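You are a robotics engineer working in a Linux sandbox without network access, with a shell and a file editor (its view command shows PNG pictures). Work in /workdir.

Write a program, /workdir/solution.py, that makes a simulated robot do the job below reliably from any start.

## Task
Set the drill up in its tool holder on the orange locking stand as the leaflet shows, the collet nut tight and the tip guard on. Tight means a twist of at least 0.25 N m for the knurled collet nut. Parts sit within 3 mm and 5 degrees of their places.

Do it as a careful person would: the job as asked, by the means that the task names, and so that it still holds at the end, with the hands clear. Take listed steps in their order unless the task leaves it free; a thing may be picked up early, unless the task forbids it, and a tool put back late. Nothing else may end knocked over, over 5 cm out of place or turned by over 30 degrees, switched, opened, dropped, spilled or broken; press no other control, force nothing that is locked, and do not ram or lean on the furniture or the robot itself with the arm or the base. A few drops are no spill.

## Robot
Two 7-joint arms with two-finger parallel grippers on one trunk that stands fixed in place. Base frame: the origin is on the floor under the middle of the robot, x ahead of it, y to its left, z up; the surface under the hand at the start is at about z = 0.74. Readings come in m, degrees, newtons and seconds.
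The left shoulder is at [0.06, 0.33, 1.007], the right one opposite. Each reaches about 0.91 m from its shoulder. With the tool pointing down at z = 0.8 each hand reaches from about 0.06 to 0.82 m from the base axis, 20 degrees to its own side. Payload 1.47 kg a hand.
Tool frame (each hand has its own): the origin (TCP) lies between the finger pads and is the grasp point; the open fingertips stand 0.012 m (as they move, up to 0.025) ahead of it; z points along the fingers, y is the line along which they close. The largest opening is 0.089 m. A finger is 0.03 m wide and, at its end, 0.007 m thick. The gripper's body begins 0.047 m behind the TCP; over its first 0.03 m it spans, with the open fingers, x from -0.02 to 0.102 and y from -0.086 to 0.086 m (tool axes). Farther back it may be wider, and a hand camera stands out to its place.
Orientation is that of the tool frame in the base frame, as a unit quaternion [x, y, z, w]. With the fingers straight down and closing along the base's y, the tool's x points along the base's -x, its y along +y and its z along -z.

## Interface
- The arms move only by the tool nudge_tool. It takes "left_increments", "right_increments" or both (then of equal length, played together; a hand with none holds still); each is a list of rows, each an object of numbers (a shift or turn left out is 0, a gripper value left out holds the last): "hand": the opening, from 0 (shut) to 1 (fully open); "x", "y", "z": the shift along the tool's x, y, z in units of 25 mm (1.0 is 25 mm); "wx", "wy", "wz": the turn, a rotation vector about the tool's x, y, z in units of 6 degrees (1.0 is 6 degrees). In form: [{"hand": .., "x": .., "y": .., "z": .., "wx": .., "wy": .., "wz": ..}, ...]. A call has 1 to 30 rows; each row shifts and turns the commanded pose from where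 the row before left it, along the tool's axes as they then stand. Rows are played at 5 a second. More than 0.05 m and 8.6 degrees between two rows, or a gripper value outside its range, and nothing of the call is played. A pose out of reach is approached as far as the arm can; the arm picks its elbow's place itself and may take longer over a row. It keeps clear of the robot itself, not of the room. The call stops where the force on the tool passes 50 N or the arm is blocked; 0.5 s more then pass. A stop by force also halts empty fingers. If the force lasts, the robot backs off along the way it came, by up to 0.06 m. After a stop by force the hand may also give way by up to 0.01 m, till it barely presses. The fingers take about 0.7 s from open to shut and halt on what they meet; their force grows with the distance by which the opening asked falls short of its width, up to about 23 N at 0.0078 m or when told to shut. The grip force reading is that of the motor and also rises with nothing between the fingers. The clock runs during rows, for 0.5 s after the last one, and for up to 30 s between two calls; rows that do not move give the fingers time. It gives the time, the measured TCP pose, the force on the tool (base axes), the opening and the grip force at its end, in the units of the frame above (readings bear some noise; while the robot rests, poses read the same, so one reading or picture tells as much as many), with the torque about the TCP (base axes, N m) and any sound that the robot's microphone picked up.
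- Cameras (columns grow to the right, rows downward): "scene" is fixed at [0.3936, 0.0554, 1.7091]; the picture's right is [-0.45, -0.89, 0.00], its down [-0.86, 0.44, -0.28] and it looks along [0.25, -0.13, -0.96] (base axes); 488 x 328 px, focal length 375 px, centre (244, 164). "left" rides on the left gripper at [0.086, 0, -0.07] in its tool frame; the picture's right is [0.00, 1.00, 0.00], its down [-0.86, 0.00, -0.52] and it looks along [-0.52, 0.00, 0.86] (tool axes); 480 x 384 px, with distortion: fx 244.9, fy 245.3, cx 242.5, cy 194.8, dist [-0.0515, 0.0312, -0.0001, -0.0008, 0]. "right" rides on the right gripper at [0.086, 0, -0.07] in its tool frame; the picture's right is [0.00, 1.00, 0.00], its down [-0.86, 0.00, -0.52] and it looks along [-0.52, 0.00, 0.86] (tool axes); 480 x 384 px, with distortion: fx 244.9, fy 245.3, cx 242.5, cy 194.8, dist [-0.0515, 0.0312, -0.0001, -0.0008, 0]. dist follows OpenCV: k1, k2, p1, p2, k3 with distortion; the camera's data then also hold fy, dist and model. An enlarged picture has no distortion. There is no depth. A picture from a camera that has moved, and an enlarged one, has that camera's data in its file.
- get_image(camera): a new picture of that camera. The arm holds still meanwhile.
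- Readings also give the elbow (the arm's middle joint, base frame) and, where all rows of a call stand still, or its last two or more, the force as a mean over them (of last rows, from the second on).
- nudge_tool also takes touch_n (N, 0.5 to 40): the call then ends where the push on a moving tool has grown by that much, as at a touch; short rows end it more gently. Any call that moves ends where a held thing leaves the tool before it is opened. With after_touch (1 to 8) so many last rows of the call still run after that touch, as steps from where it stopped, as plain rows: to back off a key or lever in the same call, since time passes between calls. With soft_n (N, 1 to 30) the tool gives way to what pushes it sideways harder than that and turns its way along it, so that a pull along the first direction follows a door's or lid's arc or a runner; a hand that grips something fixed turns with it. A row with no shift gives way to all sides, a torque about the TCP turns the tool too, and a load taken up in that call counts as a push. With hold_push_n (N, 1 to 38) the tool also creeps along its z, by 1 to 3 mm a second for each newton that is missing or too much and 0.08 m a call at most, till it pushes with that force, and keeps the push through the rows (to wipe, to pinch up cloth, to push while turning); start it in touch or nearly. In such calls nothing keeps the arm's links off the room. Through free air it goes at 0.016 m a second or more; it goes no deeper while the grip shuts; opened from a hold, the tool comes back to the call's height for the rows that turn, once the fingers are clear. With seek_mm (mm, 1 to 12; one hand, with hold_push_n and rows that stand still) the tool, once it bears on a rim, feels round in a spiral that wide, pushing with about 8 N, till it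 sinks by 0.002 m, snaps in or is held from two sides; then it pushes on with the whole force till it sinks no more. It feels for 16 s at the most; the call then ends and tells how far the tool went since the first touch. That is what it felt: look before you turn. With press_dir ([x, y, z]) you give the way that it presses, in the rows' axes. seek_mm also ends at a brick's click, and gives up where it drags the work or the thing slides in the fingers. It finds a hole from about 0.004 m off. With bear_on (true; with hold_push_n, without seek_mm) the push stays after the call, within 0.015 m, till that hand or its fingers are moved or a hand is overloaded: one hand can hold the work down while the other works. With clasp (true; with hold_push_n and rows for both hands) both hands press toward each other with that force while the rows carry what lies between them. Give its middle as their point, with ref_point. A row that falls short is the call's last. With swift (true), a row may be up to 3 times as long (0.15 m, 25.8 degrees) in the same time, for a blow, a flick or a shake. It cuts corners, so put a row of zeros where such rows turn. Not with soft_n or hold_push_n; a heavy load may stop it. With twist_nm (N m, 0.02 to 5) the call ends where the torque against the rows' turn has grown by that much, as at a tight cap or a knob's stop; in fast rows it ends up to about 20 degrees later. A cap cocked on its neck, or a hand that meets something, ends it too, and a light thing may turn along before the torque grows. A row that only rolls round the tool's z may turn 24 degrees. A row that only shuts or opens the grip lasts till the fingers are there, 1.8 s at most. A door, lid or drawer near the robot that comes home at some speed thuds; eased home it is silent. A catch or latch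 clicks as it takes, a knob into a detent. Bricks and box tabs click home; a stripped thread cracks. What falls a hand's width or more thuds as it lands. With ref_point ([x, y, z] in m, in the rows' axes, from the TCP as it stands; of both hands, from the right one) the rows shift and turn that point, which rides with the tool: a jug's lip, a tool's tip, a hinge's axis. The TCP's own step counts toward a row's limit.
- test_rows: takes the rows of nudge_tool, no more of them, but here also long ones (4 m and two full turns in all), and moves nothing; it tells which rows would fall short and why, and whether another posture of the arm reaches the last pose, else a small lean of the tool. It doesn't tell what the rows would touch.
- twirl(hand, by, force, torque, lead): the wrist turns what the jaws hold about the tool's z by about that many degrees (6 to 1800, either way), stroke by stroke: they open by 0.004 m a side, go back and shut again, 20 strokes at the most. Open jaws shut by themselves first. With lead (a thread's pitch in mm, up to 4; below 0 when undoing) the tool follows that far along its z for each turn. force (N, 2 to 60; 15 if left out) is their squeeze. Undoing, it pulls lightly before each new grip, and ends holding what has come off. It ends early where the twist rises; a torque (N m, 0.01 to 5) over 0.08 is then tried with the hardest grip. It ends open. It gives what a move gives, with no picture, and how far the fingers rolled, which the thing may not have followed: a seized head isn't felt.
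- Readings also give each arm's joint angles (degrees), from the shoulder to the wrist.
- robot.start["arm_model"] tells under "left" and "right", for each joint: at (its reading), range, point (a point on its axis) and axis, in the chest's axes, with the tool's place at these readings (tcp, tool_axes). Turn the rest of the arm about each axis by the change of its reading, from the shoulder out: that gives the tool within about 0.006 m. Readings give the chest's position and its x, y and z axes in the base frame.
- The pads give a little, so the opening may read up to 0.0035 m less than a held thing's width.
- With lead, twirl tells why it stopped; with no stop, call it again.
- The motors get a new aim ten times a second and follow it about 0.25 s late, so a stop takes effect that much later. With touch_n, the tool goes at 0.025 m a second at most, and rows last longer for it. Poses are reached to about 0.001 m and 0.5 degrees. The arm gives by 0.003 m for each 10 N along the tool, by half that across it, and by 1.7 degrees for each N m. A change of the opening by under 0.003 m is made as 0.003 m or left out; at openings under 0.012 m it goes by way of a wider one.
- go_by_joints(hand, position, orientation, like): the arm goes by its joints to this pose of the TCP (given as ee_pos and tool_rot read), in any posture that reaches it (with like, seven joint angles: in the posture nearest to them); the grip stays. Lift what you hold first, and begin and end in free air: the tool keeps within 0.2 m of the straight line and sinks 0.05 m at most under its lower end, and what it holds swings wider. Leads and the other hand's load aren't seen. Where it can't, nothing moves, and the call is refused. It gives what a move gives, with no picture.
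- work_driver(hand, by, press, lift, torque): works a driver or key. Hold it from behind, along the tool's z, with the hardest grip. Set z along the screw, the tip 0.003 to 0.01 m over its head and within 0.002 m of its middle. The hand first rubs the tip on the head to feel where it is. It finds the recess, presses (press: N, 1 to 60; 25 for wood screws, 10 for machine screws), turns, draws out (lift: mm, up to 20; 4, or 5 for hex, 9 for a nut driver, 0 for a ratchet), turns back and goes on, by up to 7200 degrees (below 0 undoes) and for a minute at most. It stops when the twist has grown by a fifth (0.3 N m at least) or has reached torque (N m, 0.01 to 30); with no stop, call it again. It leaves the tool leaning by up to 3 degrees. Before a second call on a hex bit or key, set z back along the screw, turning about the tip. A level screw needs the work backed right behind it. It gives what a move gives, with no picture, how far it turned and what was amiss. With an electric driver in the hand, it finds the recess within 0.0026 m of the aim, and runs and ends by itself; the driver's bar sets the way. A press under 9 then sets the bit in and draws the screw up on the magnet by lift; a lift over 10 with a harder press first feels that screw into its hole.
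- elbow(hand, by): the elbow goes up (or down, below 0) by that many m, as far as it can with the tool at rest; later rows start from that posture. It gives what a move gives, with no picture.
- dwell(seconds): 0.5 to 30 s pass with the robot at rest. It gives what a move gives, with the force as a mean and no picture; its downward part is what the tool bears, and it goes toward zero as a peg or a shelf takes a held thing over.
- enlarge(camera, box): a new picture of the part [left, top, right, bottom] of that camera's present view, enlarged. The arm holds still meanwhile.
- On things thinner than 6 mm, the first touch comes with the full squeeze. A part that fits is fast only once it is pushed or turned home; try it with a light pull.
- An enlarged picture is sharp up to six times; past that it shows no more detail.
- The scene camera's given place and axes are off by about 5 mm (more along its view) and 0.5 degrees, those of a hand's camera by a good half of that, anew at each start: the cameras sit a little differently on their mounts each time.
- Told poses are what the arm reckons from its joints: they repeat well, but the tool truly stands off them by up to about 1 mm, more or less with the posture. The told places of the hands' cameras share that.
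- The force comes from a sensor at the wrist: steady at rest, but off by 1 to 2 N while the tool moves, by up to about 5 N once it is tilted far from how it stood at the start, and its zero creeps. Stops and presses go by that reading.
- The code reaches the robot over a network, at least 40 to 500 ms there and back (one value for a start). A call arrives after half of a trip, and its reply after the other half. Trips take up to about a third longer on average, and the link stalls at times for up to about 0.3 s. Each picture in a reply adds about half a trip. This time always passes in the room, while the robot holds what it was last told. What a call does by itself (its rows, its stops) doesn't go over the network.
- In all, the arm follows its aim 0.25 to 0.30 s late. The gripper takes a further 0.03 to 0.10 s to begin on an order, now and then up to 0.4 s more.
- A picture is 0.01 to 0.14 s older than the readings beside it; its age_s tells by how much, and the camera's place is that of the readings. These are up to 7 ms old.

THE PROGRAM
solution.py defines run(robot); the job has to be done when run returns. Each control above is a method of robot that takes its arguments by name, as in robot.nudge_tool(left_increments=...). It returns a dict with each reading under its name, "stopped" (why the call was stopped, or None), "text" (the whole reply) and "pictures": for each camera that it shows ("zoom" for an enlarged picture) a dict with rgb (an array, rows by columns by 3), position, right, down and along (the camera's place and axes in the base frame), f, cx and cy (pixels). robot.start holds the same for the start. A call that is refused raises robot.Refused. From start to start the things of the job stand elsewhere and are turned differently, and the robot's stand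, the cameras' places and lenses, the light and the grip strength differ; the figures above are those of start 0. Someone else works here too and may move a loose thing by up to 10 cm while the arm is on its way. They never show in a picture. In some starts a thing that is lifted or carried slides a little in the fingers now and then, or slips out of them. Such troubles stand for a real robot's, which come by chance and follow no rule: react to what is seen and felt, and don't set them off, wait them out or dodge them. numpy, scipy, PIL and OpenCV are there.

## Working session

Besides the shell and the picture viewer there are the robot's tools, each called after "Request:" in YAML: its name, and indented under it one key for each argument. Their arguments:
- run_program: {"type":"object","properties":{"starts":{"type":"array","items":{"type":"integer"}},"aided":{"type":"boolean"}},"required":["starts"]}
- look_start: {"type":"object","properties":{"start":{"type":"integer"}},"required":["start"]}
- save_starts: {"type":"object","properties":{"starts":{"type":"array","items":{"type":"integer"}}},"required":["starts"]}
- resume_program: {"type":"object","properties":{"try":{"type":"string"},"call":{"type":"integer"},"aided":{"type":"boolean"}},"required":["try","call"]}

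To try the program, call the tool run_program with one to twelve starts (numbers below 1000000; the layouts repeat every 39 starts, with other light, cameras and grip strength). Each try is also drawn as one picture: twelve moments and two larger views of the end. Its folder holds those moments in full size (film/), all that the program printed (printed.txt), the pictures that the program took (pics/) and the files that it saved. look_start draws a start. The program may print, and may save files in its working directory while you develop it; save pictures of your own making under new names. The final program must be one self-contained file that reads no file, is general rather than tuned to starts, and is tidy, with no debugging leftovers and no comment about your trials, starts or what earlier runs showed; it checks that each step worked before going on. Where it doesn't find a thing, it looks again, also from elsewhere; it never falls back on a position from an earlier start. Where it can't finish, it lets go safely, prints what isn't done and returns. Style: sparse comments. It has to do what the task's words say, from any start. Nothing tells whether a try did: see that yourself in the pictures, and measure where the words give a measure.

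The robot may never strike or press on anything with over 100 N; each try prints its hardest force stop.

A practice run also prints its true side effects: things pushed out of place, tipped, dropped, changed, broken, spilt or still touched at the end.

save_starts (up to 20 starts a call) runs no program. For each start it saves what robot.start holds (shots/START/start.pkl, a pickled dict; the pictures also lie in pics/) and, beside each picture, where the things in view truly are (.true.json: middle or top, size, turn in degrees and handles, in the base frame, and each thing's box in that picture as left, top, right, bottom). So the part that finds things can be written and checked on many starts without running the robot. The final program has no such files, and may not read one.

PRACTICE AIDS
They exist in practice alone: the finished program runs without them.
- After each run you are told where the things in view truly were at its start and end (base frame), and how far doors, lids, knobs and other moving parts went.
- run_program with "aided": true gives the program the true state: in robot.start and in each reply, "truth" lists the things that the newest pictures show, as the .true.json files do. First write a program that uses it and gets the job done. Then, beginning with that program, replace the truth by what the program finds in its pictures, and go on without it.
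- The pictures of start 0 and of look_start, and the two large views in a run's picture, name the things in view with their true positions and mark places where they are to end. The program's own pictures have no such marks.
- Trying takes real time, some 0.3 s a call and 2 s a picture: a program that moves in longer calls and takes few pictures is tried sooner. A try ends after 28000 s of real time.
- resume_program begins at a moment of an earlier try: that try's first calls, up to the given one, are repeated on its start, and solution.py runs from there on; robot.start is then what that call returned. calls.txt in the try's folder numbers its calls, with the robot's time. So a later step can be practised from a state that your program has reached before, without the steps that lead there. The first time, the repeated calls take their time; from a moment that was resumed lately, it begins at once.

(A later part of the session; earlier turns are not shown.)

```bash
cd /workdir && cat src/c_vision.py
```

```text
# ---------------------------------------------------------------- vision

WORK_AREA = ((150, 960), (-620, 620))
PLAIN, SURE, DOUBTFUL = 0.45, 0.33, 0.18


def mosaic(tiles):
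    """One evenly exposed picture from overlapping enlargements of the same view."""
    focal = tiles[0]["f"]
    spans = [(np.array([(0, 0), t["rgb"].shape[1::-1]]) - (t["cx"], t["cy"])) * focal / t["f"] for t in tiles]
    low, high = np.min(spans, (0, 1)), np.max(spans, (0, 1))
    size = tuple(int(n) for n in high - low)
    whole, filled = np.zeros(size[::-1] + (3,), np.float32), np.zeros(size[::-1], bool)
    for tile, span in zip(tiles, spans):
        scale = focal / tile["f"]
        warp = np.c_[scale * np.eye(2), span[0] - low + (scale - 1) / 2]
        part = cv2.warpAffine(tile["rgb"].astype(np.float32), warp, size, borderMode=cv2.BORDER_REPLICATE)
        covered = cv2.warpAffine(np.ones(tile["rgb"].shape[:2], np.float32), warp, size) > 0.5
        shared = covered & filled
        if shared.any():
            part *= np.median((whole[shared].sum(1) + 3) / (part[shared].sum(1) + 3))
        whole[covered & ~filled] = part[covered & ~filled]
        filled |= covered
    nearest = ndimage.distance_transform_edt(~filled, return_distances=False, return_indices=True)
    return dict(tiles[0], rgb=whole[tuple(nearest)], cx=-low[0], cy=-low[1])


def table_tint(rgb):
    logs = np.log(cv2.blur(rgb.astype(np.float32), (5, 5))[::4, ::4].reshape(-1, 3) + 3)
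    red, blue = (logs[:, ::2] - logs[:, 1:2]).T
    green = (red < -0.08) & (blue < 0.03) & (blue > -0.5)
    return np.array([np.median(red[green]), np.median(blue[green])])


class View:
    """An undistorted picture, its camera's pose (x right, y down) and the fingers that stand before it."""

    def __init__(self, picture, pose, tint, blockers=()):
        self.rgb = picture["rgb"].astype(np.float32)
        self.focal = picture["f"]
        self.centre = np.array([picture["cx"], picture["cy"]]) - 0.5
        self.size = np.array(self.rgb.shape[1::-1])
        self.pose, self.eye, self.blockers = pose, pose[:3, 3], list(blockers)
        self.colours = self._classify(tint)

    def _classify(self, tint):
        """Gives each pixel a bit for every colour that it may have, judged against the table top."""
        logs = np.log(cv2.GaussianBlur(self.rgb, (0, 0), 1) + 3)
        red, blue = np.moveaxis(logs[..., ::2] - logs[..., 1:2] - tint, 2, 0)
        green, light = np.hypot(red, blue) < 0.08, logs.mean(2)
        light -= np.median(light[green] if green.mean() > 0.01 else light)
        grey = (red > 0.09) & (red < 0.55) & (blue > -0.05) & (blue < 0.35)
        free, table = np.ones(green.shape, np.uint8), np.zeros(green.shape, np.uint8)
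        patches = cv2.findNonZero(cv2.erode(green.astype(np.uint8), np.ones((9, 9))))
        if patches is not None:
            cv2.fillConvexPoly(table, cv2.convexHull(patches), 1)
        for thing in self.blockers:
            for low, high, _ in thing.shape.boxes:
                corners = self.project(carry(thing.pose, lattice(*zip(low, high))))
                cv2.fillConvexPoly(free, cv2.convexHull(corners.astype(np.int32)), 0)
        classes = {ANY: free, OVER_TABLE: table, GREEN: green,
                   ORANGE: (red > 0.7) & (blue < -0.05),
                   RED: (red > 0.8) & (blue > -0.05),
                   YELLOW: (red > 0.2) & (red < 0.7) & (blue < -0.45),
                   BLUE: (red < 0) & (blue > 0.35),
                   DARK: (light < -0.6) & (abs(red - 0.25) < 0.4) & (abs(blue - 0.08) < 0.33) | grey & (light < 0),
                   STEEL: grey & (light > -0.6),
                   WHITE: grey & (light > 0.2)}
        return sum(marks.astype(np.int16) << colour for colour, marks in classes.items()) * free

    def has(self, colour):
        return self.colours >> colour & 1 > 0

    def project(self, points):
        local = (points - self.eye) @ self.pose[:3, :3]
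        return self.centre + self.focal * local[..., :2] / np.maximum(local[..., 2:], 1)

    def holds(self, pixels):
        u, v = pixels[..., 0], pixels[..., 1]
        return (u > 1) & (v > 1) & (u < self.size[0] - 2) & (v < self.size[1] - 2)

    def index(self, pixels):
        index = np.clip(pixels + 0.5, 0, self.size - 1).astype(int)
        return index[..., 1], index[..., 0]

    def shows(self, points, colours, within=ANY):
        """Which points lie in the free part of the picture, and which of those have the colour given."""
        pixels = self.project(points)
        bits = self.colours[self.index(pixels)]
        inside = self.holds(pixels) & (bits >> within & 1 > 0)
        return inside, inside & (bits >> colours & 1 > 0)

    @lru_cache(maxsize=7)
    def field(self, blur):
        """Edge strength, 0 to 1, as a complex number with twice the angle of the edge's normal."""
        dy, dx = np.gradient(cv2.GaussianBlur(self.rgb, (0, 0), blur), axis=(0, 1))
        xx, xy, yy = (np.einsum("ijk,ijk->ij", a, b) for a, b in ((dx, dx), (dx, dy), (dy, dy)))
        energy = xx + yy
        floor = 8 * np.percentile(energy[::4, ::4], 35) + 0.05 / blur ** 2
        scale = 1.5 / (energy + 2 * cv2.GaussianBlur(energy, (0, 0), 2.5 * blur) + floor)
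        return ((xx - yy + 2j * xy) * scale).astype(np.complex64)


class Outline:
    """The edges of things that one view should show, and how motions of the things would shift them."""

    def __init__(self, things, view, others, motions):
        points, directions = [], []
        for thing in things:
            spacing = max(1.5, thing.shape.radius / 40)
            own = thing.shape.edges(carry(inverse(thing.pose), view.eye), spacing)
            points.append(carry(thing.pose, own[0]))
            directions.append(own[1] @ thing.pose[:3, :3].T)
        points, directions = np.vstack(points), np.vstack(directions)
        seen = view.holds(view.project(points))
        seen[seen] = in_sight(points[seen], view.eye, [*things, *others, *view.blockers])
        self.view, self.points = view, points[seen]
        self.pixels = view.project(self.points)
        self.normals = unit(view.project(self.points + 0.1 * directions[seen]) - self.pixels) @ [[0, 1], [-1, 0]]
        self.phases = (self.normals @ [1, -1j]) ** 2
        self.scale = view.focal / np.linalg.norm(things[0].middle - view.eye)
        self.flow = np.stack([view.project(carry(m(0.1), self.points)) - self.pixels for m in motions]) / 0.1
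        self.slopes = np.sum(self.flow * self.normals, -1) / self.scale

    def response(self, offsets, blur):
        field = self.view.field(max(1.0, round(2 * blur * self.scale) / 2))
        return (field[self.view.index(self.pixels + offsets)] * self.phases).real


def slide(axis):
    return lambda amount: shift(axis * amount)


def swing(point, axis):
    return lambda amount: turn_about(point, axis, amount)


def combine(motions, amounts):
    return np.linalg.multi_dot([np.eye(4)] + [motion(amount) for motion, amount in zip(motions, amounts)])


def fit_edges(things, views, motions, spans, others=(), sigmas=None):
    """The motion of the things that lays their edges best on the views, and the share of edges then matched."""
    spans = np.array(spans, float)
    sigmas = 2 * np.maximum(spans, 1) if sigmas is None else np.array(sigmas, float)
    amounts = np.zeros(len(motions))

    def outlines():
        placed = [thing.moved(combine(motions, amounts)) for thing in things]
        return [o for o in (Outline(placed, view, others, motions) for view in views) if len(o.points) > 5]

    found = outlines()
    if not found:
        return np.eye(4), 0.0
    travels = 2 * spans * np.sqrt(np.mean(np.hstack([o.slopes for o in found]) ** 2, 1))
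    step = max(0.6, (np.prod(np.maximum(travels, 1)) / 3000) ** (1 / max(1, np.count_nonzero(spans))))
    tries = lattice(*[np.linspace(-s, s, 2 * int(t / step / 2 + 0.5) + 1) if t > step else [0]
                      for s, t in zip(spans, travels)])
    scores = sum(np.concatenate([o.response(np.tensordot(chunk, o.flow, 1), step).sum(1)
                                 for chunk in np.array_split(tries, 1 + len(tries) // 500)]) for o in found)
    amounts = tries[np.argmax(scores / sum(len(o.points) for o in found) - 0.01 * np.sum((tries / sigmas) ** 2, 1))]

    offsets = steps(-3, 3, 0.1)[:, None]
    for window in (1.2 * step, 0.5):
        found = outlines()
        if not found:
            return np.eye(4), 0.0
        slopes = np.hstack([o.slopes for o in found]).T
        strength = np.hstack([o.response(offsets[..., None] * o.normals * o.scale, window / 2) for o in found])
        change = np.zeros(len(motions))
        for _ in range(12):
            pull = np.maximum(strength, 0) ** 3 * np.exp(-0.5 * ((offsets - slopes @ change) / window) ** 2)
            weights = pull.sum(0) / (pull.sum(0) + 1)
            targets = (pull * offsets).sum(0) / (pull.sum(0) + 1e-9)
            change = np.linalg.solve(slopes.T * weights @ slopes + np.diag(sigmas ** -2),
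                                     slopes.T @ (weights * targets) - amounts / sigmas ** 2)
        amounts = amounts + change
    near = np.abs(offsets - slopes @ change) < 0.35
    return combine(motions, amounts), float(np.mean(np.where(near, strength, -1).max(0).clip(-0.3, 1)))


def painted(shape):
    points, normals, colours = shape.skin(shape.radius / 12)
    return points[colours != ANY], normals[colours != ANY], colours[colours != ANY]


def main_colour(shape):
    return YELLOW if shape is DRILL else np.bincount(painted(shape)[2]).argmax()


def telling(normals, colours, rays):
    """How much each patch tells when seen along the rays. Steel that mirrors the table tells nothing."""
    facing = np.maximum(np.sum(normals * rays, -1), 0)
    return facing * ((colours != STEEL) | (2 * facing * normals[:, 2] > rays[..., 2] + 0.1))


def colour_match(thing, view, others):
    """The share of the thing's visible surface that has its colour, and the share of it that is in view."""
    points, normals, colours = painted(thing.shape)
    points, normals = carry(thing.pose, points), normals @ thing.pose[:3, :3].T
    facing = telling(normals, colours, unit(view.eye - points)) * in_sight(points, view.eye, [thing])
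    clear = facing * in_sight(points, view.eye, others)
    inside, right = view.shows(points, colours)
    return clear @ right / max(clear @ inside, 1e-6), clear @ inside / max(facing.sum(), 1e-6)


def blending(thing, view):
    """The share of a band round the thing's outline that has the thing's own colour."""
    pixels = view.project(carry(thing.pose, thing.shape.skin(thing.shape.radius / 12)[0]))
    hull = np.zeros(view.size[::-1], np.uint8)
    cv2.fillConvexPoly(hull, cv2.convexHull(pixels.astype(np.int32)), 1)
    apart = cv2.distanceTransform(1 - hull, cv2.DIST_L2, 3) * np.linalg.norm(thing.middle - view.eye) / view.focal
    band = (apart > 2.5) & (apart < 7) & view.has(ANY)
    return np.count_nonzero(band & view.has(main_colour(thing.shape))) / max(np.count_nonzero(band), 1)


def backed(thing, view, others):
    """The share of the thing that has a known thing of its own colour behind it."""
    points = carry(thing.pose, thing.shape.skin(thing.shape.radius / 5)[0])
    probes = points + steps(0, 70, 2)[:, None, None] * unit(points - view.eye)
    alike = [other for other in others if main_colour(other.shape) == main_colour(thing.shape)]
    return np.mean(clearance(probes, alike, 3).min(0) < 2)


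def bare_table(thing, view):
    inside, green = view.shows(carry(thing.pose, painted(thing.shape)[0]), GREEN)
    return green.sum() > 0.7 * inside.sum()


def colour_peaks(shape, rest, spins, view, area):
    """Poses on the table, best first, at which the shape's colours show and its surroundings differ."""
    step = np.clip(shape.radius / 12, 3, 10)
    points, normals, colours = painted(shape)
    main = main_colour(shape)
    shuffle = np.random.default_rng(0).permutation
    thing, points, normals = Thing(shape, rest), carry(rest, points), normals @ rest[:3, :3].T
    upper = normals[:, 2] > np.where(colours == STEEL, 0.6, -0.2)
    upper = shuffle(np.flatnonzero(upper & in_sight(points + normals, points + 500 * Z, [thing])))
    halo = (points[::3, None] + 2 * step * turn(Z, np.arange(0, 360, 45))[:, :3, 0]).reshape(-1, 3)
    halo[:, 2] = TABLE
    halo = shuffle(halo[clearance(halo[:, None] + steps(0, 90, 6)[:, None] * Z, [thing]).min(1) > step])
    halo[::2, 2] = np.median(points[upper, 2])
    grid = lattice(steps(*area[0], step), steps(*area[1], step), [0])
    apart = ndimage.distance_transform_edt(~ndimage.binary_erosion(view.has(main) & view.has(OVER_TABLE)))
    reach = (shape.radius / 2 + 20) * view.focal / (view.eye[2] - TABLE)
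    grid, peaks = grid[apart[view.index(view.project(grid + TABLE * Z))] < reach], []
    for spin in turn(Z, spins):
        cells = grid
        for count, keep in ((16, 1000), (160, 6000 // len(spins) // 4)):
            chosen = upper[:count]
            rays = unit(view.eye - cells - thing.middle)[:, None]
            weights = telling(carry(spin, normals[chosen]), colours[chosen], rays)
            inside, right = view.shows(cells[:, None] + carry(spin, points[chosen]), colours[chosen], OVER_TABLE)
            scores = (weights * right).sum(1) / ((weights * inside).sum(1) + 0.3 * weights.sum(1) + 1e-6)
            around, same = view.shows(cells[:, None] + carry(spin, halo[:count]), main)
            scores -= (same.sum(1) + 0.5) / (around.sum(1) + 1)
            best = np.argsort(-scores)[:keep]
            cells, scores = cells[best], scores[best]
        peaks += [(score, shift(cell) @ spin @ rest) for score, cell in zip(scores, cells) if score > 0]
    return [pose for _, pose in sorted(peaks, key=lambda peak: -peak[0])]


def sureness_of(thing, edges, view, others):
    colour, visible = colour_match(thing, view, others)
    return max(edges, 0) * min(1.0, colour / 0.75) ** 2 * min(1.0, visible / 0.6) ** 0.5


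def fit_loose(thing, view, others, motions, spans, sigmas=None):
    motion, edges = fit_edges([thing], [view], motions, spans, others, sigmas)
    thing = thing.moved(motion)
    distinct = min(1.0, 1.15 - blending(thing, view)) * min(1.0, 1.3 - backed(thing, view, others))
    return thing, distinct * sureness_of(thing, edges, view, others)


def refine(thing, view, others, span, may_turn=True):
    """The thing moved along the table to where the view shows it, and how sure that is."""
    motions, spans = [slide(X), slide(Y)], [span, span]
    if may_turn and (abs(thing.pose[2, 2]) < 0.99 or thing.shape.boxes):
        motions.append(swing(thing.middle, Z))
        spans.append(np.degrees(span / thing.shape.radius) + 2)
    return fit_loose(thing, view, others, motions, spans)


def search(shape, rest, spins, view, others, doubts=(), area=WORK_AREA):
    """The likeliest place of a shape in the view, and how sure that is. doubts: places that deceived before."""
    def clashes(pose, depth):
        gaps = clearance(carry(pose, skin), others)
        return gaps.min() < -depth or np.mean(gaps < 1) > 0.4

    best, tried, skin = (None, 0.0), [], shape.skin(shape.radius / 5)[0]
    for pose in colour_peaks(shape, rest, spins, view, area):
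        points, ray = carry(pose, skin), view.eye - pose[:3, 3]
        if any(np.linalg.norm(points - old, axis=1).mean() < shape.radius / 4 for old in tried):
            continue
        perches = (shift(rise * ray / ray[2]) @ pose for rise in (0, 7, 14))   # it may lie on a stand's foot
        pose = next((perch for perch in perches if not clashes(perch, 5)), None)
        if pose is None or not in_sight(carry(pose, skin[::5]), view.eye, others).any():
            continue
        tried.append(points)
        thing, sureness = refine(Thing(shape, pose), view, others, max(7, shape.radius / 8))
        trusted = sureness * 0.5 ** sum(np.linalg.norm(thing.middle - doubt) < 15 for doubt in doubts)
        if sureness > DOUBTFUL and trusted > best[1] and not clashes(thing.pose, 7):
            best = thing, trusted
        if len(tried) * best[1] > 1 and best[1] > SURE or len(tried) == 12:
            break
    return best


def surest(finds):
    return max(finds, key=lambda find: find[1])


def settled(thing, eye, others):
    """The thing moved along the line of sight till it rests on the table or on what is under it."""
    offsets = steps(-40, 20, 0.5)[:, None] * unit(thing.middle - eye)
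    points = carry(thing.pose, thing.shape.skin(thing.shape.radius / 8)[0]) + offsets[:, None]
    above = points[..., 2].min(1) > TABLE
    free = above & (clearance(points, others).min(1) > -1.5)
    fitting = np.flatnonzero(free if free.any() else above)
    return thing.moved(shift(offsets[fitting[-1]])) if len(fitting) else thing


def leaning(thing, view, others):
    """The best fit of a part that may lean on something."""
    finds = []
    for tilts in lattice([0, -14, 14], [0, -14, 14]):
        tipping = [swing(thing.middle, axis) for axis in thing.pose[:3, :2].T]
        start = settled(thing.moved(combine(tipping, tilts)), view.eye, others)
        motions = [slide(X), slide(Y), *(swing(start.middle, axis) for axis in start.pose[:3, :2].T)]
        finds.append(fit_loose(start, view, others, [*motions, slide(unit(view.eye - start.middle))],
                               [4, 4, 7, 7, 0], [9, 9, 9, 9, 3]))
    return refine(settled(surest(finds)[0], view.eye, others), view, others, 2)


def examine(guess, view, others):
    """How a part lies near the place guessed, seen from close by, and how sure that is."""
    shape, ways = guess.shape, rests(guess.shape)
    best = refine(guess, view, others, 9)
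    if best[1] < PLAIN or guess.pose[2, 2] < 0.99 and shape is not HOLDER:
        area = [(middle - 45, middle + 45) for middle in guess.middle[:2]]
        finds = [best] + [search(shape, rest, spins, view, others, area=area) for rest, spins in ways]
        finds = [(thing, sureness) for thing, sureness in finds if thing]
        finds += [refine(thing.moved(turn_about(thing.middle, Z, 180)), view, others, 5)
                  for thing, _ in finds if abs(thing.pose[2, 2]) < 0.5]
        best = surest([(best[0], 1.03 * best[1])] + finds)
        other = leaning(best[0], view, others)
        best = other if other[1] > 1.15 * best[1] else best
    return best


def find_leaflet(views):
    """The leaflet, from the straight line along which its white face meets the table; None if there is none."""
    def seen(points, colour):
        return np.any([view.shows(points, colour)[1] for view in views], 0)

    across, along = steps(350, 1100, 3), steps(-800, 800, 10)
    grid, best = lattice(across, along, [TABLE]).reshape(len(across), len(along), 3), (12, None)
    for spin in turn(Z, steps(-60, 60, 1.5)):
        white, green = seen(carry(spin, grid), WHITE), seen(carry(spin, grid), GREEN)
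        evidence = 1.0 * (white[3:] & green[:-3]) - (green[3:] & ~white[3:])
        scores = ndimage.convolve1d(evidence, np.ones(int(2 * LEAFLET.high[1] / 10)), mode="constant")
        cell = np.unravel_index(scores.argmax(), scores.shape)
        if scores[cell] > best[0]:
            best = scores[cell], Thing(LEAFLET, spin @ shift(grid[cell] + 4.5 * X) @ turn(Y, 27))
    if best[1]:
        motions = [slide(X), slide(Y), swing(best[1].pose[:3, 3], Z)]
        return best[1].moved(fit_edges([best[1]], views, motions, [5, 12, 1])[0])
```

```bash
cd /workdir && cat src/d_arm.py src/e_plan.py
```

```text
# ---------------------------------------------------------------- the arms

FULL_OPENING = 88.8
DOWNWARD = turn(X, 180)
UPPER_ARM, FOREARM, WRIST = np.array([[52.5, 0, 293], [-77.5, 0, 342.5], [-76, 0, 246.8]])
FLANGE = np.diag([-1.0, -1, 1])


def fingertip(opening):
    """How far the fingertips stand ahead of the TCP."""
    return np.sqrt(55 ** 2 - (opening / 2 - 9) ** 2) - 30


def pad_outlines(opening):
    phi = np.radians([0, 30, 60, 90])
    corner = np.c_[11.65 + 3 * np.cos(phi), 15.75 + 3 * np.sin(phi)]
    rim = np.vstack([corner, corner[::-1] * [-1, 1], -corner, corner[::-1] * [1, -1], corner[:1]])
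    return Shape(marks=[[(x, side * opening / 2, fingertip(opening) - 18.75 + z) for x, z in rim] for side in (-1, 1)])


def fingers(opening):
    y, z = opening / 2 + 0.3, fingertip(opening)
    return Shape(boxes=mirrored(((-15.5, y, z - 39), (15.5, y + 7, z), DARK),
                                ((-8.5, y, z - 46), (8.5, y + 13.5, z - 9), DARK),
                                ((-15, y, z - 60), (15, y + 17, z - 40), DARK)))


@lru_cache(maxsize=64)
def hand_spheres(opening):
    """Rows of x, y, z, radius that fill the gripper and its camera, in the tool frame."""
    y, z = opening / 2, fingertip(opening)
    corner = [0] + [np.interp(opening, (12, 46, 89), values) for values in ((53, 66, 80), (-43, -46, -60))] + [10]
    side = np.vstack([lattice(steps(-11.7, 11.7, 4), [y + 3.5], [z - 3.3, z - 7.5], [3.5]),
                      lattice([-12, 12], [y + 3.5], steps(z - 13, z - 36, 6), [3.5]),
                      lattice([-2.5, 2.5], [y + 7], steps(z - 15, z - 39, 6), [7]),
                      lattice([-8, 0, 8], [y + 9], [z - 46], [9]),
                      np.linspace([0, y + 14, z - 48, 10], corner, 4),
                      np.linspace(corner, [0, 45, -95, 12], 5)[1:],
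                      lattice([-4, 14], [8, 24, 38], [-63], [19]),
                      [(0, 24, -95, 35), (0, 14, -125, 43)]])
    return np.vstack([side, side * [1, -1, 1, 1], [(-42, 0, -95, 23), (-42, 0, -110, 23), (94, 0, -82, 25)],
                      np.linspace([40, 0, -119, 11], [80, 0, -92, 11], 5),
                      lattice([0], [0], steps(-160, -280, 30), [46])])


def about_z(radians):
    c, s, zero = np.cos(radians), np.sin(radians), np.zeros_like(radians)
    return np.stack([c, -s, zero, s, c, zero, zero, zero, zero + 1], -1).reshape(np.shape(radians) + (3, 3))


def about_y(radians):
    c, s, zero = np.cos(radians), np.sin(radians), np.zeros_like(radians)
    return np.stack([c, zero, s, zero, zero + 1, zero, -s, zero, c], -1).reshape(np.shape(radians) + (3, 3))


class Kinematics:
    def __init__(self, hand, start):
        self.side = 1 if hand == "left" else -1
        self.shoulder = 1000 * np.array(start["chest position"]) + (60, 330 * self.side, 0)
        self.signs = np.array([-self.side, 1] * 3 + [-self.side])
        self.limits = np.array([(-175, 175), (-116, 118), (-175, 175), (35, 181), (-175, 175), (-95, 178), (-175, 175)])

    def forward(self, joints):
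        """Tool poses for rows of joint angles, and spheres that fill the links."""
        q = np.radians(np.atleast_2d(joints) * self.signs).T
        upper = about_z(q[0]) @ about_y(q[1]) @ about_z(q[2])
        lower = upper @ about_y(q[3])
        last = lower @ about_z(q[4]) @ about_y(q[5])
        elbow = self.shoulder + upper @ UPPER_ARM
        wrist = elbow + lower @ FOREARM
        tools = shift(wrist + last @ WRIST)
        tools[:, :3, :3] = last @ about_z(q[6]) @ FLANGE
        links = np.concatenate([np.linspace(elbow, wrist, 8), [(self.shoulder + elbow) / 2]]).swapaxes(0, 1)
        return tools, np.concatenate([links, np.full(links.shape[:2] + (1,), 62)], -1)

    def postures(self, tool):
        """All postures that reach a tool pose, swept over the last joint, and their elbows' heights."""
        q7 = np.radians(np.arange(-168, 169, 1.5))
        last = tool[:3, :3] @ FLANGE @ about_z(-q7)
        reach = tool[:3, 3] - last @ WRIST - self.shoulder
        a, b = np.linalg.norm(UPPER_ARM), np.linalg.norm(FOREARM)
        bend = (np.sum(reach ** 2, 1) - a * a - b * b) / (2 * a * b)
        q4 = np.arccos(bend.clip(-1, 1)) + np.arctan2(*UPPER_ARM[::2]) - np.arctan2(*FOREARM[::2])
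        inner, outer = about_y(-q4) @ UPPER_ARM + FOREARM, np.einsum("nji,nj->ni", last, reach)
        valid = (abs(bend) < 1) & (abs(outer[:, 1]) < abs(inner[:, 0]))
        q7, q4, last, inner, outer = (np.concatenate([v[valid]] * 4) for v in (q7, q4, last, inner, outer))
        q5, half = np.arcsin(-outer[:, 1] / inner[:, 0]), valid.sum()
        q5[2 * half:] = np.pi - q5[2 * half:]
        q6 = np.arctan2(inner[:, 0] * np.cos(q5), inner[:, 2]) - np.arctan2(outer[:, 0], outer[:, 2])
        upper = last @ about_y(-q6) @ about_z(-q5) @ about_y(-q4)
        k = np.repeat([1, -1, 1, -1], half)
        q1, q3 = np.arctan2(k * upper[:, 1, 2], k * upper[:, 0, 2]), np.arctan2(k * upper[:, 2, 1], -k * upper[:, 2, 0])
        q = np.degrees(np.c_[q1, k * np.arccos(upper[:, 2, 2].clip(-1, 1)), q3, q4, q5, q6, q7]) * self.signs
        q = (q + 180) % 360 - 180
        free = ((q > self.limits[:, 0] + 5) & (q < self.limits[:, 1] - 5)).all(1)
        return q[free], (upper @ UPPER_ARM)[free, 2]

    def easiest(self, tool, like=None):
        """The most relaxed posture for a tool pose and its cost, with the way there from the posture like."""
        q, height = self.postures(tool)
        if not len(q):
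            return None, np.inf
        strain = (((q[:, 2] / 70) ** 2 + (q[:, 4] / 120) ** 2 + (q[:, 0] / 150) ** 2 + (q[:, 6] / 150) ** 2
                   + (np.maximum(0, abs(q[:, 6]) - 140) / 20) ** 2 + (np.maximum(0, 60 - q[:, 3]) / 15) ** 2)
                  + (300 - height) / 300 + 0.5 * (q[:, 5] < 0))
        strain += max(0, 350 - tool[0, 3]) * max(0, 100 - tool[1, 3] * self.side) / 5000
        if like is not None:
            strain += np.linalg.norm((q - like) / ([100] * 6 + [300]), axis=1)
        return q[np.argmin(strain)], strain.min()

    def nearest(self, tool, like, within=45):
        q, _ = self.postures(tool)
        if not len(q):
            return None
        q = q[np.argmin(np.sum((q - like) ** 2, 1))]
        return q if np.abs(q - like).max() < within else None


class Trouble(Exception):
    """A step did not go as planned."""


class Dropped(Trouble):
    pass


class Arm:
    """One arm with its gripper and camera, and what it holds."""

    def __init__(self, robot, hand, readings):
        self.robot, self.hand, self.readings = robot, hand, readings
        self.kinematics = Kinematics(hand, robot.start)
        self.lens = carry(inverse(self.pose), 1000 * np.array(robot.start["pictures"][hand]["position"]))
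        self.camera = robot.start["pictures"][hand]
        self.camera_axes = self.pose[:3, :3].T @ np.c_[self.camera["right"], self.camera["down"], self.camera["along"]]
        self.tint = None
        self.part, self.held = None, None
        self.aimed = None   # where the last move was to end, unless it was stopped

    def read(self, name):
        return np.array(self.readings[f"{self.hand}_{name}"], float)

    @property
    def pose(self):
        pose = shift(1000 * self.read("ee_pos"))
        pose[:3, :3] = Rotation.from_quat(self.read("tool_rot")).as_matrix()
        return pose

    @property
    def joints(self):
        return self.read("joint angles")

    @property
    def opening(self):
        return 1000 * float(self.read("grip_width"))

    @property
    def load(self):
        return Thing(self.part.shape, self.pose @ self.held)

    def call(self, control, **arguments):
        reply = getattr(self.robot, control)(**arguments)
        self.readings.update(reply)
        if reply["stopped"]:
            self.aimed = None
        if self.part and (self.opening < self.part.width / 2 or "left the tool" in (reply["stopped"] or "")):
            part, self.part = self.part, None
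            raise Dropped(f"the {part.name} left the fingers")
        return reply

    def nudge(self, rows, **options):
        return self.call("nudge_tool", **{f"{self.hand}_increments": rows}, **options)

    def grip(self, opening):
        if opening == 0 or abs(opening - self.opening) > 1:
            self.nudge([{"hand": min(1.0, opening / FULL_OPENING)}])

    def line(self, goal, pace=20, **options):
        """Moves the tool straight to a pose; tells why it stopped short, if it did."""
        on_course = self.aimed is not None and self.miss(self.aimed) < 3
        offset = inverse(halfway(self.aimed, self.pose) if on_course else self.pose) @ goal
        twist = Rotation.from_matrix(offset[:3, :3]).as_rotvec(degrees=True)
        count = min(30, 1 + int(max(np.linalg.norm(offset[:3, 3]) / pace, np.linalg.norm(twist) / 5)))
        axes = Rotation.from_rotvec(np.arange(count)[:, None] * twist / count, degrees=True)
        rows = [dict(zip(("x", "y", "z", "wx", "wy", "wz"), map(float, [*move, *(twist / count / 6)])))
                for move in axes.inv().apply(offset[:3, 3] / count / 25)]
        self.aimed = goal
        return self.nudge(rows, **options)["stopped"]

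    def miss(self, goal):
        return np.linalg.norm(goal[:3, 3] - self.pose[:3, 3]) + 0.87 * rotation_between(goal, self.pose)

    def reach(self, goal, pace=20, tolerance=4, **options):
        for _ in range(4):
            stopped = self.line(goal, pace, **options)
            if stopped:
                raise Trouble(f"the {self.hand} hand was stopped: {stopped}")
            if self.miss(goal) < tolerance:
                return
        if self.miss(goal) > max(tolerance, 2.5):
            raise Trouble(f"the {self.hand} hand fell short")

    def go(self, joints, stride=50):
        """Follows the straight line between two postures, in pieces so that it is kept closely."""
        pieces = 1 + int(np.max(np.abs(joints - self.joints) / [1, 1, 1, 1, 1.4, 1.4, 2.4]) / stride)
        postures = np.linspace(self.joints, joints, pieces + 1)[1:]
        for posture, tool in zip(postures, self.kinematics.forward(postures)[0]):
            self.aimed = None
            try:
                reply = self.call("go_by_joints", hand=self.hand, position=(tool[:3, 3] / 1000).tolist(),
                                  orientation=Rotation.from_matrix(tool[:3, :3]).as_quat().tolist(),
                                  like=posture.tolist())
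            except self.robot.Refused:
                if stride > 10:
                    self.go(posture, 10)
                else:
                    self.reach(tool, tolerance=15, touch_n=6)
                continue
            if reply["stopped"]:
                raise Trouble(f"the {self.hand} arm was stopped: {reply['stopped']}")

    def picture(self, boxes):
        self.call("dwell", seconds=0.5)
        return mosaic([self.robot.enlarge(camera=self.hand, box=[float(b) for b in box])["pictures"]["zoom"]
                       for box in boxes])

    def view(self, picture):
        camera = shift(carry(self.pose, self.lens))
        axes = np.c_[picture["right"], picture["down"], picture["along"]]
        camera[:3, :3] = Rotation.from_matrix(axes).as_matrix()
        return View(picture, camera, self.tint, [Thing(fingers(self.opening), self.pose)])

    def look_at(self, points, margin=15):
        """An enlarged view that takes in the points."""
        local = (carry(inverse(self.pose), points) - self.lens) @ self.camera_axes
        depth = np.maximum(local[:, 2:], 20)
        pixels = (self.camera["cx"], self.camera["cy"]) + self.camera["f"] * local[:, :2] / depth
        size = np.array(self.camera["rgb"].shape[1::-1], float)
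        low, high = np.clip([pixels.min(0), pixels.max(0)], 0, size)
        half = size / 2 * np.clip(np.max((high - low + 2 * margin * self.camera["f"] / depth.mean()) / size), 1 / 6, 1)
        middle = np.clip((low + high) / 2, half, size - half)
        return self.view(self.picture([[*(middle - half), *(middle + half)]]))

    def look_round(self):
        """A sharp view of all before the hand. The first one, with the open fingers in it, calibrates the camera."""
        picture = self.picture([[80 + 155 * i, 4 + 122 * j, 245 + 155 * i, 136 + 122 * j]
                                for j in range(3) for i in range(2)])
        if self.tint is None:
            self.tint = table_tint(picture["rgb"])
            self.calibrate(self.view(picture))
        return self.view(picture)

    def calibrate(self, view):
        """Corrects the camera's place on its mount from where it shows the pads."""
        def fitted(offset):
            motion, matched = fit_edges([pads.moved(shift(offset))], [view], list(map(slide, axes)), [3, 3, 4])
            return offset + motion[:3, 3], matched

        pads, axes, view.blockers = Thing(pad_outlines(self.opening), self.pose), view.pose[:3, :3].T, []
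        offset, matched = surest(map(fitted, lattice([-6, 0, 6], [-6, 0, 6], [-8, 0, 8]) @ axes))
        if matched > PLAIN:
            self.lens = self.lens - offset @ self.pose[:3, :3]

# ---------------------------------------------------------------- planning

BACK_OFF = 60
SPINS = turn(Z, np.arange(0, 360, 10))


@dataclass
class Grasp:
    cost: float
    tool: np.ndarray   # in the part's frame


@dataclass
class Place:
    poses: np.ndarray   # of the part
    rise: float         # how far above them the hand must be able to start
    fall: float = 0     # how far above them it may let go
    costs: np.ndarray = 0

    def turned(self, spin):
        return Place(self.poses @ spin, self.rise, self.fall, self.costs)


@dataclass
class Station:
    """Where a hand takes or leaves a part."""
    cost: float
    tool: np.ndarray
    joints: np.ndarray
    opening: float
    fall: float = 0


def pinched(part, held):
    """The heights along the part's axis that lie between the pads."""
    heights = steps(*part.band, 0.5)
    x, _, z = (carry(held, heights[:, None] * Z) - fingertip(part.width) * Z).T
    return heights[(abs(x) < 13) & (z < -1) & (z > -35)]


def end_grasps(part):
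    found = [Grasp(abs(aside) / 5 + 20 / (bite + 2), shift(part.shape.middle) @ turn(X, side)
                   @ shift([aside, 0, bite - fingertip(part.width)]))
             for side, aside, bite in lattice([90, -90], [0, -6, 6, -11, 11], [0, 2, 5, 8, 14])]
    return sorted(found, key=lambda grasp: grasp.cost)


@lru_cache(maxsize=None)
def grasps(part):
    """Ways of holding a part, the surest first."""
    if not part.band:
        return end_grasps(part) if part.width < FULL_OPENING else []
    low, high = part.band
    leans = {sign * lean for lean in (0, 8, 16, 25, 35, 45, 60, 70, 80, 90, 105, 120, 135) for sign in (1, -1)}
    found = []
    for lean, height, (bite, aside) in itertools.product(sorted(leans), np.arange(low + 2, high + 8, 3 + high // 60),
                                                         ((8, 0), (8, 7), (4, 0), (14, 0))):
        if abs(lean) < 45 and bite != 8 or abs(lean) in (0, 70, 80, 90, 105) and aside:
            continue
        pads = shift(height * Z) @ turn(Y, -lean) @ DOWNWARD @ shift([np.sign(lean) * aside, 0, bite])
        tool = pads @ shift(-fingertip(part.width) * Z)
        touching = pinched(part, inverse(tool))
        if len(touching) < 8:
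            continue
        cost = 0.35 * max(0, min(high - low - 3, 22) - np.ptp(touching)) + aside / 10 + (bite < 8) * 2
        if part.shape is HOLDER:
            cost += abs(lean - 75) / 25 + touching.min() / 3 + 3 * (35 < lean < 55)
        else:
            cost += abs(lean) / 20 + abs(touching.mean() - part.shape.middle[2]) / 15
        found.append(Grasp(cost + 5 * (lean < -30), tool))
    return sorted(found, key=lambda grasp: grasp.cost)


def room(tools, spheres, things, floor=1.5):
    """The least gap between the things and the spheres at each tool pose; -1 where they come too low."""
    centres = carry(tools, spheres[:, :3])
    gaps = np.full(centres.shape[:-2], -1.0)
    high = (centres[..., 2] - spheres[:, 3]).min(-1) > TABLE + floor
    gaps[high] = (clearance(centres[high], things) - spheres[:, 3]).min(-1)
    return gaps


def crowding(gap):
    return np.where(gap > 0.7, 40 / (1 + np.clip(gap, 0.7, 10)) ** 2 - 40 / 121, np.inf)


def body(arm, joints, opening):
    """Spheres of an arm with its hand and load, for rows of joint angles."""
    tools, links = arm.kinematics.forward(joints)
    spheres = hand_spheres(opening)
    if arm.part:
        skin = carry(arm.held, arm.part.shape.skin(7)[0])
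        spheres = np.vstack([spheres, np.c_[skin, np.ones(len(skin))]])
    radii = np.broadcast_to(spheres[:, 3:], (len(tools), len(spheres), 1))
    return np.concatenate([np.concatenate([carry(tools, spheres[:, :3]), radii], -1), links], 1)


def body_gap(spheres, things, other=None):
    """The least gap of such spheres from the things, the table and another arm's spheres."""
    gaps = np.minimum(clearance(spheres[..., :3], things, 80), spheres[..., 2] - TABLE) - spheres[..., 3]
    gaps = gaps.min(-1)
    if other is not None:
        ours, theirs = spheres[:, spheres[0, :, 3] > 8, None], other[other[:, 3] > 8]
        apart = np.linalg.norm(ours[..., :3] - theirs[:, :3], axis=-1) - ours[..., 3] - theirs[:, 3]
        gaps = np.minimum(gaps, apart.min((1, 2)) - 10)
    return gaps


def stations(starts, part, place, held, others, bound=60):
    """The best way to take or leave a part, held thus, at a place, for each arm from its posture in starts."""
    tools = place.poses @ inverse(held)
    usable = (tools[:, 2, 2] < 0.05) & (place.costs < bound)
    tools, extras = tools[usable], np.broadcast_to(place.costs, usable.shape)[usable]
    options = []
    for fall in steps(0, place.fall, 3) if len(tools) else ():
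        raised = shift(fall * Z) @ tools
        free = crowding(room(raised, hand_spheres(part.width), others)) + extras < bound
        raised = raised[free]
        lifts = shift(np.array([0, 12, 30, 55])[:, None, None] * Z)
        shut = room(lifts @ raised, hand_spheres(part.width), others).min(0)
        retreat = shift(-np.array([0, 8, 20, 38, BACK_OFF])[:, None, None] * Z)
        for opening in np.minimum((part.width + 12, part.width + 6), FULL_OPENING) if len(raised) else ():
            spheres = hand_spheres(opening)
            own = clearance(carry(retreat[:, 0], spheres[:, :3]), [Thing(part.shape, held)]) - spheres[:, 3]
            gaps = np.minimum(room(raised @ retreat, spheres, others).min(0), shut)
            costs = crowding(gaps) + crowding(own.min()) + extras[free] + fall / 8
            options += [(cost, tool, opening, fall) for cost, tool in zip(costs, raised) if cost < bound]
    options.sort(key=lambda option: option[0])
    best = {}
    for arm, like in starts.items():
        limit, tried = bound, set()
        for cost, tool, opening, fall in options:
            if cost >= limit:
                break
            if tool[:3, :3].tobytes() in tried:
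                continue
            tried.add(tool[:3, :3].tobytes())
            joints, strain = arm.kinematics.easiest(tool, like)
            if cost + strain < limit and all(arm.kinematics.nearest(pose, joints) is not None
                                             for pose in (shift(place.rise * Z) @ tool, tool @ shift(-BACK_OFF * Z))):
                if body_gap(arm.kinematics.forward(joints)[1], others)[0] > 10:
                    limit, best[arm] = cost + strain, Station(cost + strain, tool, joints, opening, fall)
    return best


@dataclass
class Plan:
    cost: float
    arm: Arm
    grasp: Grasp
    pick: Station


def plan_move(arms, part, choices, thing, goal, others, banned):
    """The best way for one hand to take the part and bring it to the goal."""
    best = None
    groups = SPINS[:, None] if part.shape is HOLDER else [SPINS]
    for grasp in choices:
        held = inverse(grasp.tool)
        for spins in groups:
            bound = (best.cost if best else 60) - grasp.cost - 1
            if bound < 1:
                return best
            poses = thing.pose @ spins
            for tool in banned:
                poses = poses[angle((poses @ grasp.tool)[:, :3, 1:3].swapaxes(1, 2), tool[:3, 1:3].T).max(1) > 12]
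            picks = stations({arm: arm.joints for arm in arms}, part, Place(poses, 40), held, others, bound)
            if not picks:
                continue
            bound += 1 - min(pick.cost for pick in picks.values())
            starts = {arm: pick.joints for arm, pick in picks.items()}
            for arm, place in stations(starts, part, goal.turned(spins[0]), held, others, bound).items():
                cost = grasp.cost + picks[arm].cost + place.cost
                if best is None or cost < best.cost:
                    best = Plan(cost, arm, grasp, picks[arm])
    return best


def route(arm, goal, things, other, homes):
    """Postures that lead to the goal posture clear of everything; None if there are none."""
    def above(joints, height):
        tool = arm.kinematics.forward(joints)[0][0]
        inward = unit((arm.kinematics.shoulder - tool[:3, 3]) * [1, 1, 0])
        ups = (arm.kinematics.nearest(shift(height * (Z + share * inward)) @ tool, joints, 60) for share in (0, 0.5, 1))
        return [up for up in ups if up is not None][:1]

    def gap(first, last):
        postures = np.linspace(first, last, 3 + int(np.abs(last - first).max() / 2))
        gaps = body_gap(body(arm, postures, arm.opening), things, other)
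        return gaps.min() - min(25, gaps[0] - 1.5, gaps[-1] - 1.5)

    start, ways = arm.joints, []
    for middle in [[]] + [[home] for home in homes]:
        for first, last in ((0, 0), (0, 90), (90, 0), (90, 90), (180, 180)):
            way = (above(start, first) if first else []) + middle + (above(goal, last) if last else []) + [goal]
            ways.append((min(map(gap, [start] + way, way)), way))
            if ways[-1][0] >= 0:
                return way
    slack, way = max(ways, key=lambda option: option[0])
    return way if slack > -12 else None
```

```bash
cd /workdir && sed -n 1,280p src/f_job.py
```

```text
# ---------------------------------------------------------------- the job

FIXTURES = {"orange stand": (STAND, range(0, 180, 15)),
            "blue stand": (OTHER_STAND, range(0, 180, 30)),
            "drill rack": (RACK, range(0, 360, 15))}
LOOKOUTS = ((600, 190, 1220, 25), (470, 130, 1200, 20), (620, 360, 1200, 25), (400, 330, 1150, 10))


def centred(held, grip):
    """A part's pose in the tool frame once the pads have squared it up."""
    axis = held[:3, 2]
    pivot = held[:3, 3] + axis * (axis @ (grip - held[:3, 3]))
    squared = turn_about(pivot, unit(np.cross(Y, axis)), np.degrees(np.arcsin(axis[1])))
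    return shift(-pivot * Y) @ squared @ held


class Job:
    def __init__(self, robot):
        self.robot = robot
        readings = dict(robot.start)
        self.arms = [Arm(robot, hand, readings) for hand in HANDS]
        self.leaflet = None
        self.things = {}   # fixtures and loose parts, by name
        self.seated = {}   # height over the table of each part that is in place
        self.banned = []   # grasps that failed
        self.doubts = []   # places where a close look did not bear a find out

    # ---- what is where

    def seat(self, height):
        return self.things["orange stand"].pose @ shift(height * Z)

    def assembly(self, without=None):
        return [Thing(part.shape, self.seat(height)) for part, height in self.seated.items() if part is not without]

    def top(self, without=None):
        return max([77] + [height + part.shape.high[2] for part, height in self.seated.items() if part is not without])

    def others(self, *names):
        known = [thing for name, thing in self.things.items() if name not in names]
        return known + self.assembly() + [self.leaflet] * bool(self.leaflet)

    def loose(self):
        return [part for part in PARTS if part not in self.seated and all(arm.part is not part for arm in self.arms)]

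    def find(self, name, shape, ways, views, least):
        others, best = self.others(name), (least, None)
        for rest, spins in ways:
            for view in views:
                thing, sureness = search(shape, rest, spins, view, others, self.doubts)
                if sureness > best[0]:
                    best = sureness, thing
            if best[0] > 1.3 * SURE:
                break
            best = best[0] * (1.15 if best[1] else 1), best[1]
        if best[1]:
            self.things[name] = best[1]

    def recheck(self, name, views):
        """Corrects a known thing's place from the views; tells whether it is there, None if they don't show."""
        thing, others = self.things[name], self.others(name)
        visible, view = max(((colour_match(thing, view, others)[1], view) for view in views), key=lambda v: v[0])
        if visible > 0.15:
            found, sureness = refine(thing, view, others, 7, may_turn=name not in FIXTURES)
            if sureness > 0.8 * SURE * min(1.0, visible / 0.6) ** 0.5:
                distance = np.linalg.norm(view.eye - found.middle)
                if distance < 330 and visible > 0.4 or np.linalg.norm(found.middle - thing.middle) > distance / 80:
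                    self.things[name] = found
                return True
        return False if visible > 0.7 else None

    def missing(self):
        return [name for name in [*FIXTURES, *(part.name for part in self.loose())] if name not in self.things]

    def study(self, views, least):
        for name, (shape, spins) in FIXTURES.items():
            if name not in self.things:
                self.find(name, shape, [(shift(TABLE * Z), spins)], views, 0 if shape is RACK else least)
        for part in sorted(self.loose(), key=lambda part: -part.shape.radius):
            if part.name not in self.things and part.shape is DRILL and "drill rack" in self.things:
                self.things[part.name] = Thing(DRILL, self.things["drill rack"].pose @ shift(4 * Z))
                if not self.recheck(part.name, views):
                    self.things.pop(part.name, None)
            if part.name not in self.things:
                self.find(part.name, part.shape, rests(part.shape), views, least)

    def lookout(self, arm, x, y, z, lean):
        tool = turn(Y, -lean) @ DOWNWARD
        return shift((x, y * arm.kinematics.side, z) - carry(tool, arm.lens)) @ tool

    def survey(self):
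        """Looks the table over from above, from further places for as long as something is missing."""
        views = []
        for spot in LOOKOUTS:
            for arm in sorted(self.arms, key=lambda arm: arm.pose[1, 3] * arm.kinematics.side):
                self.travel(arm, self.lookout(arm, *spot))
                arm.grip(FULL_OPENING)
            views += [arm.look_round() for arm in self.arms]
            self.leaflet = find_leaflet(views) or self.leaflet
            for name in list(self.things):
                if self.recheck(name, views[-2:]) is False and name not in FIXTURES:
                    del self.things[name]
            self.study(views[-2:], SURE)
            if self.leaflet and not self.missing():
                return
        self.study(views, 0)

    # ---- getting about

    def parking(self, arm):
        return shift([350, 430 * arm.kinematics.side, 1070]) @ DOWNWARD

    def travel(self, arm, tool, like=None, avoid=()):
        if arm.miss(tool) < 3:
            return
        joints = arm.kinematics.easiest(tool)[0] if like is None else arm.kinematics.nearest(tool, like, 90)
        if joints is None:
            raise Trouble(f"the {arm.hand} arm cannot reach its goal")
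        other = next(a for a in self.arms if a is not arm)
        homes = [arm.kinematics.easiest(pose)[0] for pose in (self.lookout(arm, *LOOKOUTS[1]), self.parking(arm))]
        way = route(arm, joints, [*self.others(), *avoid], body(other, other.joints, other.opening)[0], homes)
        if way is None:
            raise Trouble(f"the {arm.hand} arm has no free way")
        for posture in way:
            arm.go(posture)

    def make_way_for(self, arm):
        for other in self.arms:
            if other is not arm:
                self.travel(other, self.parking(other))

    def lift(self, arm, heights=(110, 70, 40, 20)):
        for height in heights:
            if arm.kinematics.nearest(shift(height * Z) @ arm.pose, arm.joints) is not None:
                arm.reach(shift(height * Z) @ arm.pose, pace=12, tolerance=15)
                return

    def let_go(self, arm, opening):
        arm.part = None
        arm.grip(opening)
        arm.reach(arm.pose @ shift(-BACK_OFF * Z), pace=10, tolerance=15)

    # ---- taking a part

    def plan(self, part, goal, old=None):
        thing, others = self.things[part.name], self.others(part.name)
        if old:
            plan = plan_move([old.arm], part, [old.grasp], thing, goal, others, self.banned)
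            if plan and plan.cost < old.cost + 1.5:
                return plan
        return plan_move(self.arms, part, grasps(part), thing, goal, others, self.banned)

    def look_closely(self, arm, part):
        """Measures the part and its neighbours from nearby; tells whether all was where expected."""
        guess, known = self.things[part.name], len(self.things)
        corners = carry(guess.pose, guess.shape.corners)
        view = arm.look_at(corners, margin=35)
        for name, thing in list(self.things.items()):
            if name != part.name and clearance(corners, [thing]).min() < 50:
                if self.recheck(name, [view]) is False and name not in FIXTURES and bare_table(thing, view):
                    del self.things[name]
        self.things[part.name], sureness = examine(guess, view, self.others(part.name))
        if sureness < 0.9 * SURE:
            del self.things[part.name]
            self.doubts.append(guess.middle)
        if len(self.things) < known:
            self.survey()
            return False
        return True

    def take(self, part, goal):
        """Picks the part up in a way that lets it be put at the goal; None if there is no such way."""
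        plan, seen = None, False
        for _ in range(5):
            if part.name not in self.things:
                raise Trouble(f"the {part.name} is not to be seen")
            plan = self.plan(part, goal, plan)
            if plan is None:
                return None
            arm, pick = plan.arm, plan.pick
            hover = pick.tool @ shift(-BACK_OFF * Z)
            if seen and arm.miss(hover) < 25 and np.abs(arm.joints - pick.joints).max() < 60:
                break
            self.make_way_for(arm)
            self.banned.append(pick.tool)
            self.travel(arm, hover, pick.joints)
            self.banned.pop()
            arm.grip(pick.opening)
            seen = self.look_closely(arm, part)
        else:
            raise Trouble(f"the {part.name} could not be made out")
        self.banned.append(pick.tool)
        arm.grip(pick.opening)
        arm.reach(hover, tolerance=1.5)
        arm.reach(pick.tool @ shift(-20 * Z), pace=10, tolerance=1.3, touch_n=4)
        if not arm.line(pick.tool, pace=5, touch_n=4) and arm.miss(pick.tool) > 1.3:
            arm.line(pick.tool, pace=5, touch_n=4)
        if arm.miss(pick.tool) > 4:
            self.let_go(arm, pick.opening)
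            raise Trouble(f"the fingers do not get round the {part.name}")
        arm.grip(0)
        if not -5 < arm.opening - part.width < 2.5:
            opening = arm.opening
            self.let_go(arm, pick.opening)
            raise Trouble(f"the fingers shut to {opening:.0f} mm on the {part.name}")
        self.banned.pop()
        held = inverse(arm.pose) @ self.things.pop(part.name).pose
        arm.part, arm.held = part, centred(held, (fingertip(part.width) - 10) * Z) if part.band else held
        self.lift(arm)
        return arm

    # ---- putting it down

    def measure_load(self, arm, view):
        """Finds how the part now sits between the pads, where it may have slid or swung."""
        tool, load, others = arm.pose, arm.load, self.others()
        across = tool[:3, 1]
        down = unit(-Z + across * across[2])
        heights = pinched(arm.part, arm.held)
        grip = carry(load.pose, np.mean(heights if len(heights) else arm.part.band) * Z)
        motions = [slide(down), slide(np.cross(down, across)), swing(grip, across)]

        def fitted(start, spans, sigmas):
            start = load.moved(shift(start[0] * down) @ turn_about(grip, across, start[1]))
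            motion, edges = fit_edges([start], [view], motions, spans, others, sigmas)
            return start.moved(motion), (edges + 2 * sureness_of(start.moved(motion), edges, view, others)) / 3

        heavy = load.shape is HOLDER
        best = fitted((0, 0), [10, 2, 6 * heavy], [3, 0.3, 1 if heavy else 0.2])
        if heavy or best[1] < SURE:
            starts = lattice([0], steps(-60, 60, 10)) if heavy else lattice([0, 10, 20], [-10, 0, 10])
            other = surest(fitted(start, [12, 5, 6], [4, 1, 3]) for start in starts)
            best = other if other[1] > best[1] * (1.1 if heavy else 1.5) else best
        if best[1] < DOUBTFUL:
            raise Trouble(f"the {arm.part.name} is not seen in the fingers")
        arm.held = inverse(tool) @ best[0].pose

    def measure_stand(self, view, covers, without=None):
        """Centres the stand on what the view shows of it and the parts in it; gives its pose as the camera sees it."""
        stand, top = self.things["orange stand"], self.seat(self.top(without))[:3, 3]
        others = [thing for thing in self.things.values() if thing is not stand] + covers
        motions = [slide(X), slide(Y), swing(top, Z), swing(top, X), swing(top, Y)]
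        motion, matched = fit_edges([*self.assembly(without)[::-1], stand], [view], motions, [7, 7, 0, 0, 0], others,
                                    sigmas=[9, 9, 0.1, 0.1, 0.1])
        if matched < DOUBTFUL or colour_match(stand, view, [])[1] < 0.3:
            return stand.pose
        seen = motion @ stand.pose
        stand.pose = shift((carry(motion, top) - top) * [1, 1, 0]) @ stand.pose
        return seen

    def station(self, arm, place):
        return stations({arm: arm.joints}, arm.part, place, arm.held, self.others()).get(arm)

    def approach(self, arm, place):
        """Brings the held part over the place; gives the station there."""
        station = self.station(arm, place)
        if station is None:
            raise Trouble(f"the {arm.part.name} cannot be put down the way it is held")
        self.travel(arm, shift((place.rise - station.fall) * Z) @ station.tool, station.joints)
        return station

    def free_spots(self, part):
        """The two clearest spots of the table in front of the robot, as x, y, 0."""
        spots = lattice(steps(400, 520, 30), steps(-300, 300, 40), [0])
        gaps = clearance(spots + (TABLE + 10) * Z, self.others(part.name), 140)
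        return spots[np.argsort(np.abs(spots[:, 1]) / 20 - gaps)[:2]]

    def free_place(self, part):
        """Poses for a part on the free spots, its usual way of lying preferred."""
        spots, ways = shift(self.free_spots(part))[:, None, None], [rest for rest, _ in rests(part.shape)[:2]]
        poses = [(spots @ SPINS[::4, None] @ rest @ SPINS[::3 if rest[2, 2] < 0.99 else 36]).reshape(-1, 4, 4)
                 for rest in ways]
        return Place(np.vstack(poses), 50, 3, np.repeat(10 * np.arange(len(poses)), list(map(len, poses))))

    def set_down(self, arm, place):
        station = self.approach(arm, place)
        lowest = shift(-station.fall * Z) @ station.tool
        arm.line(shift(-6 * Z) @ lowest, pace=2.5, touch_n=3.5)
        self.things[arm.part.name] = Thing(arm.part.shape, lowest @ arm.held)
        self.let_go(arm, station.opening)
```

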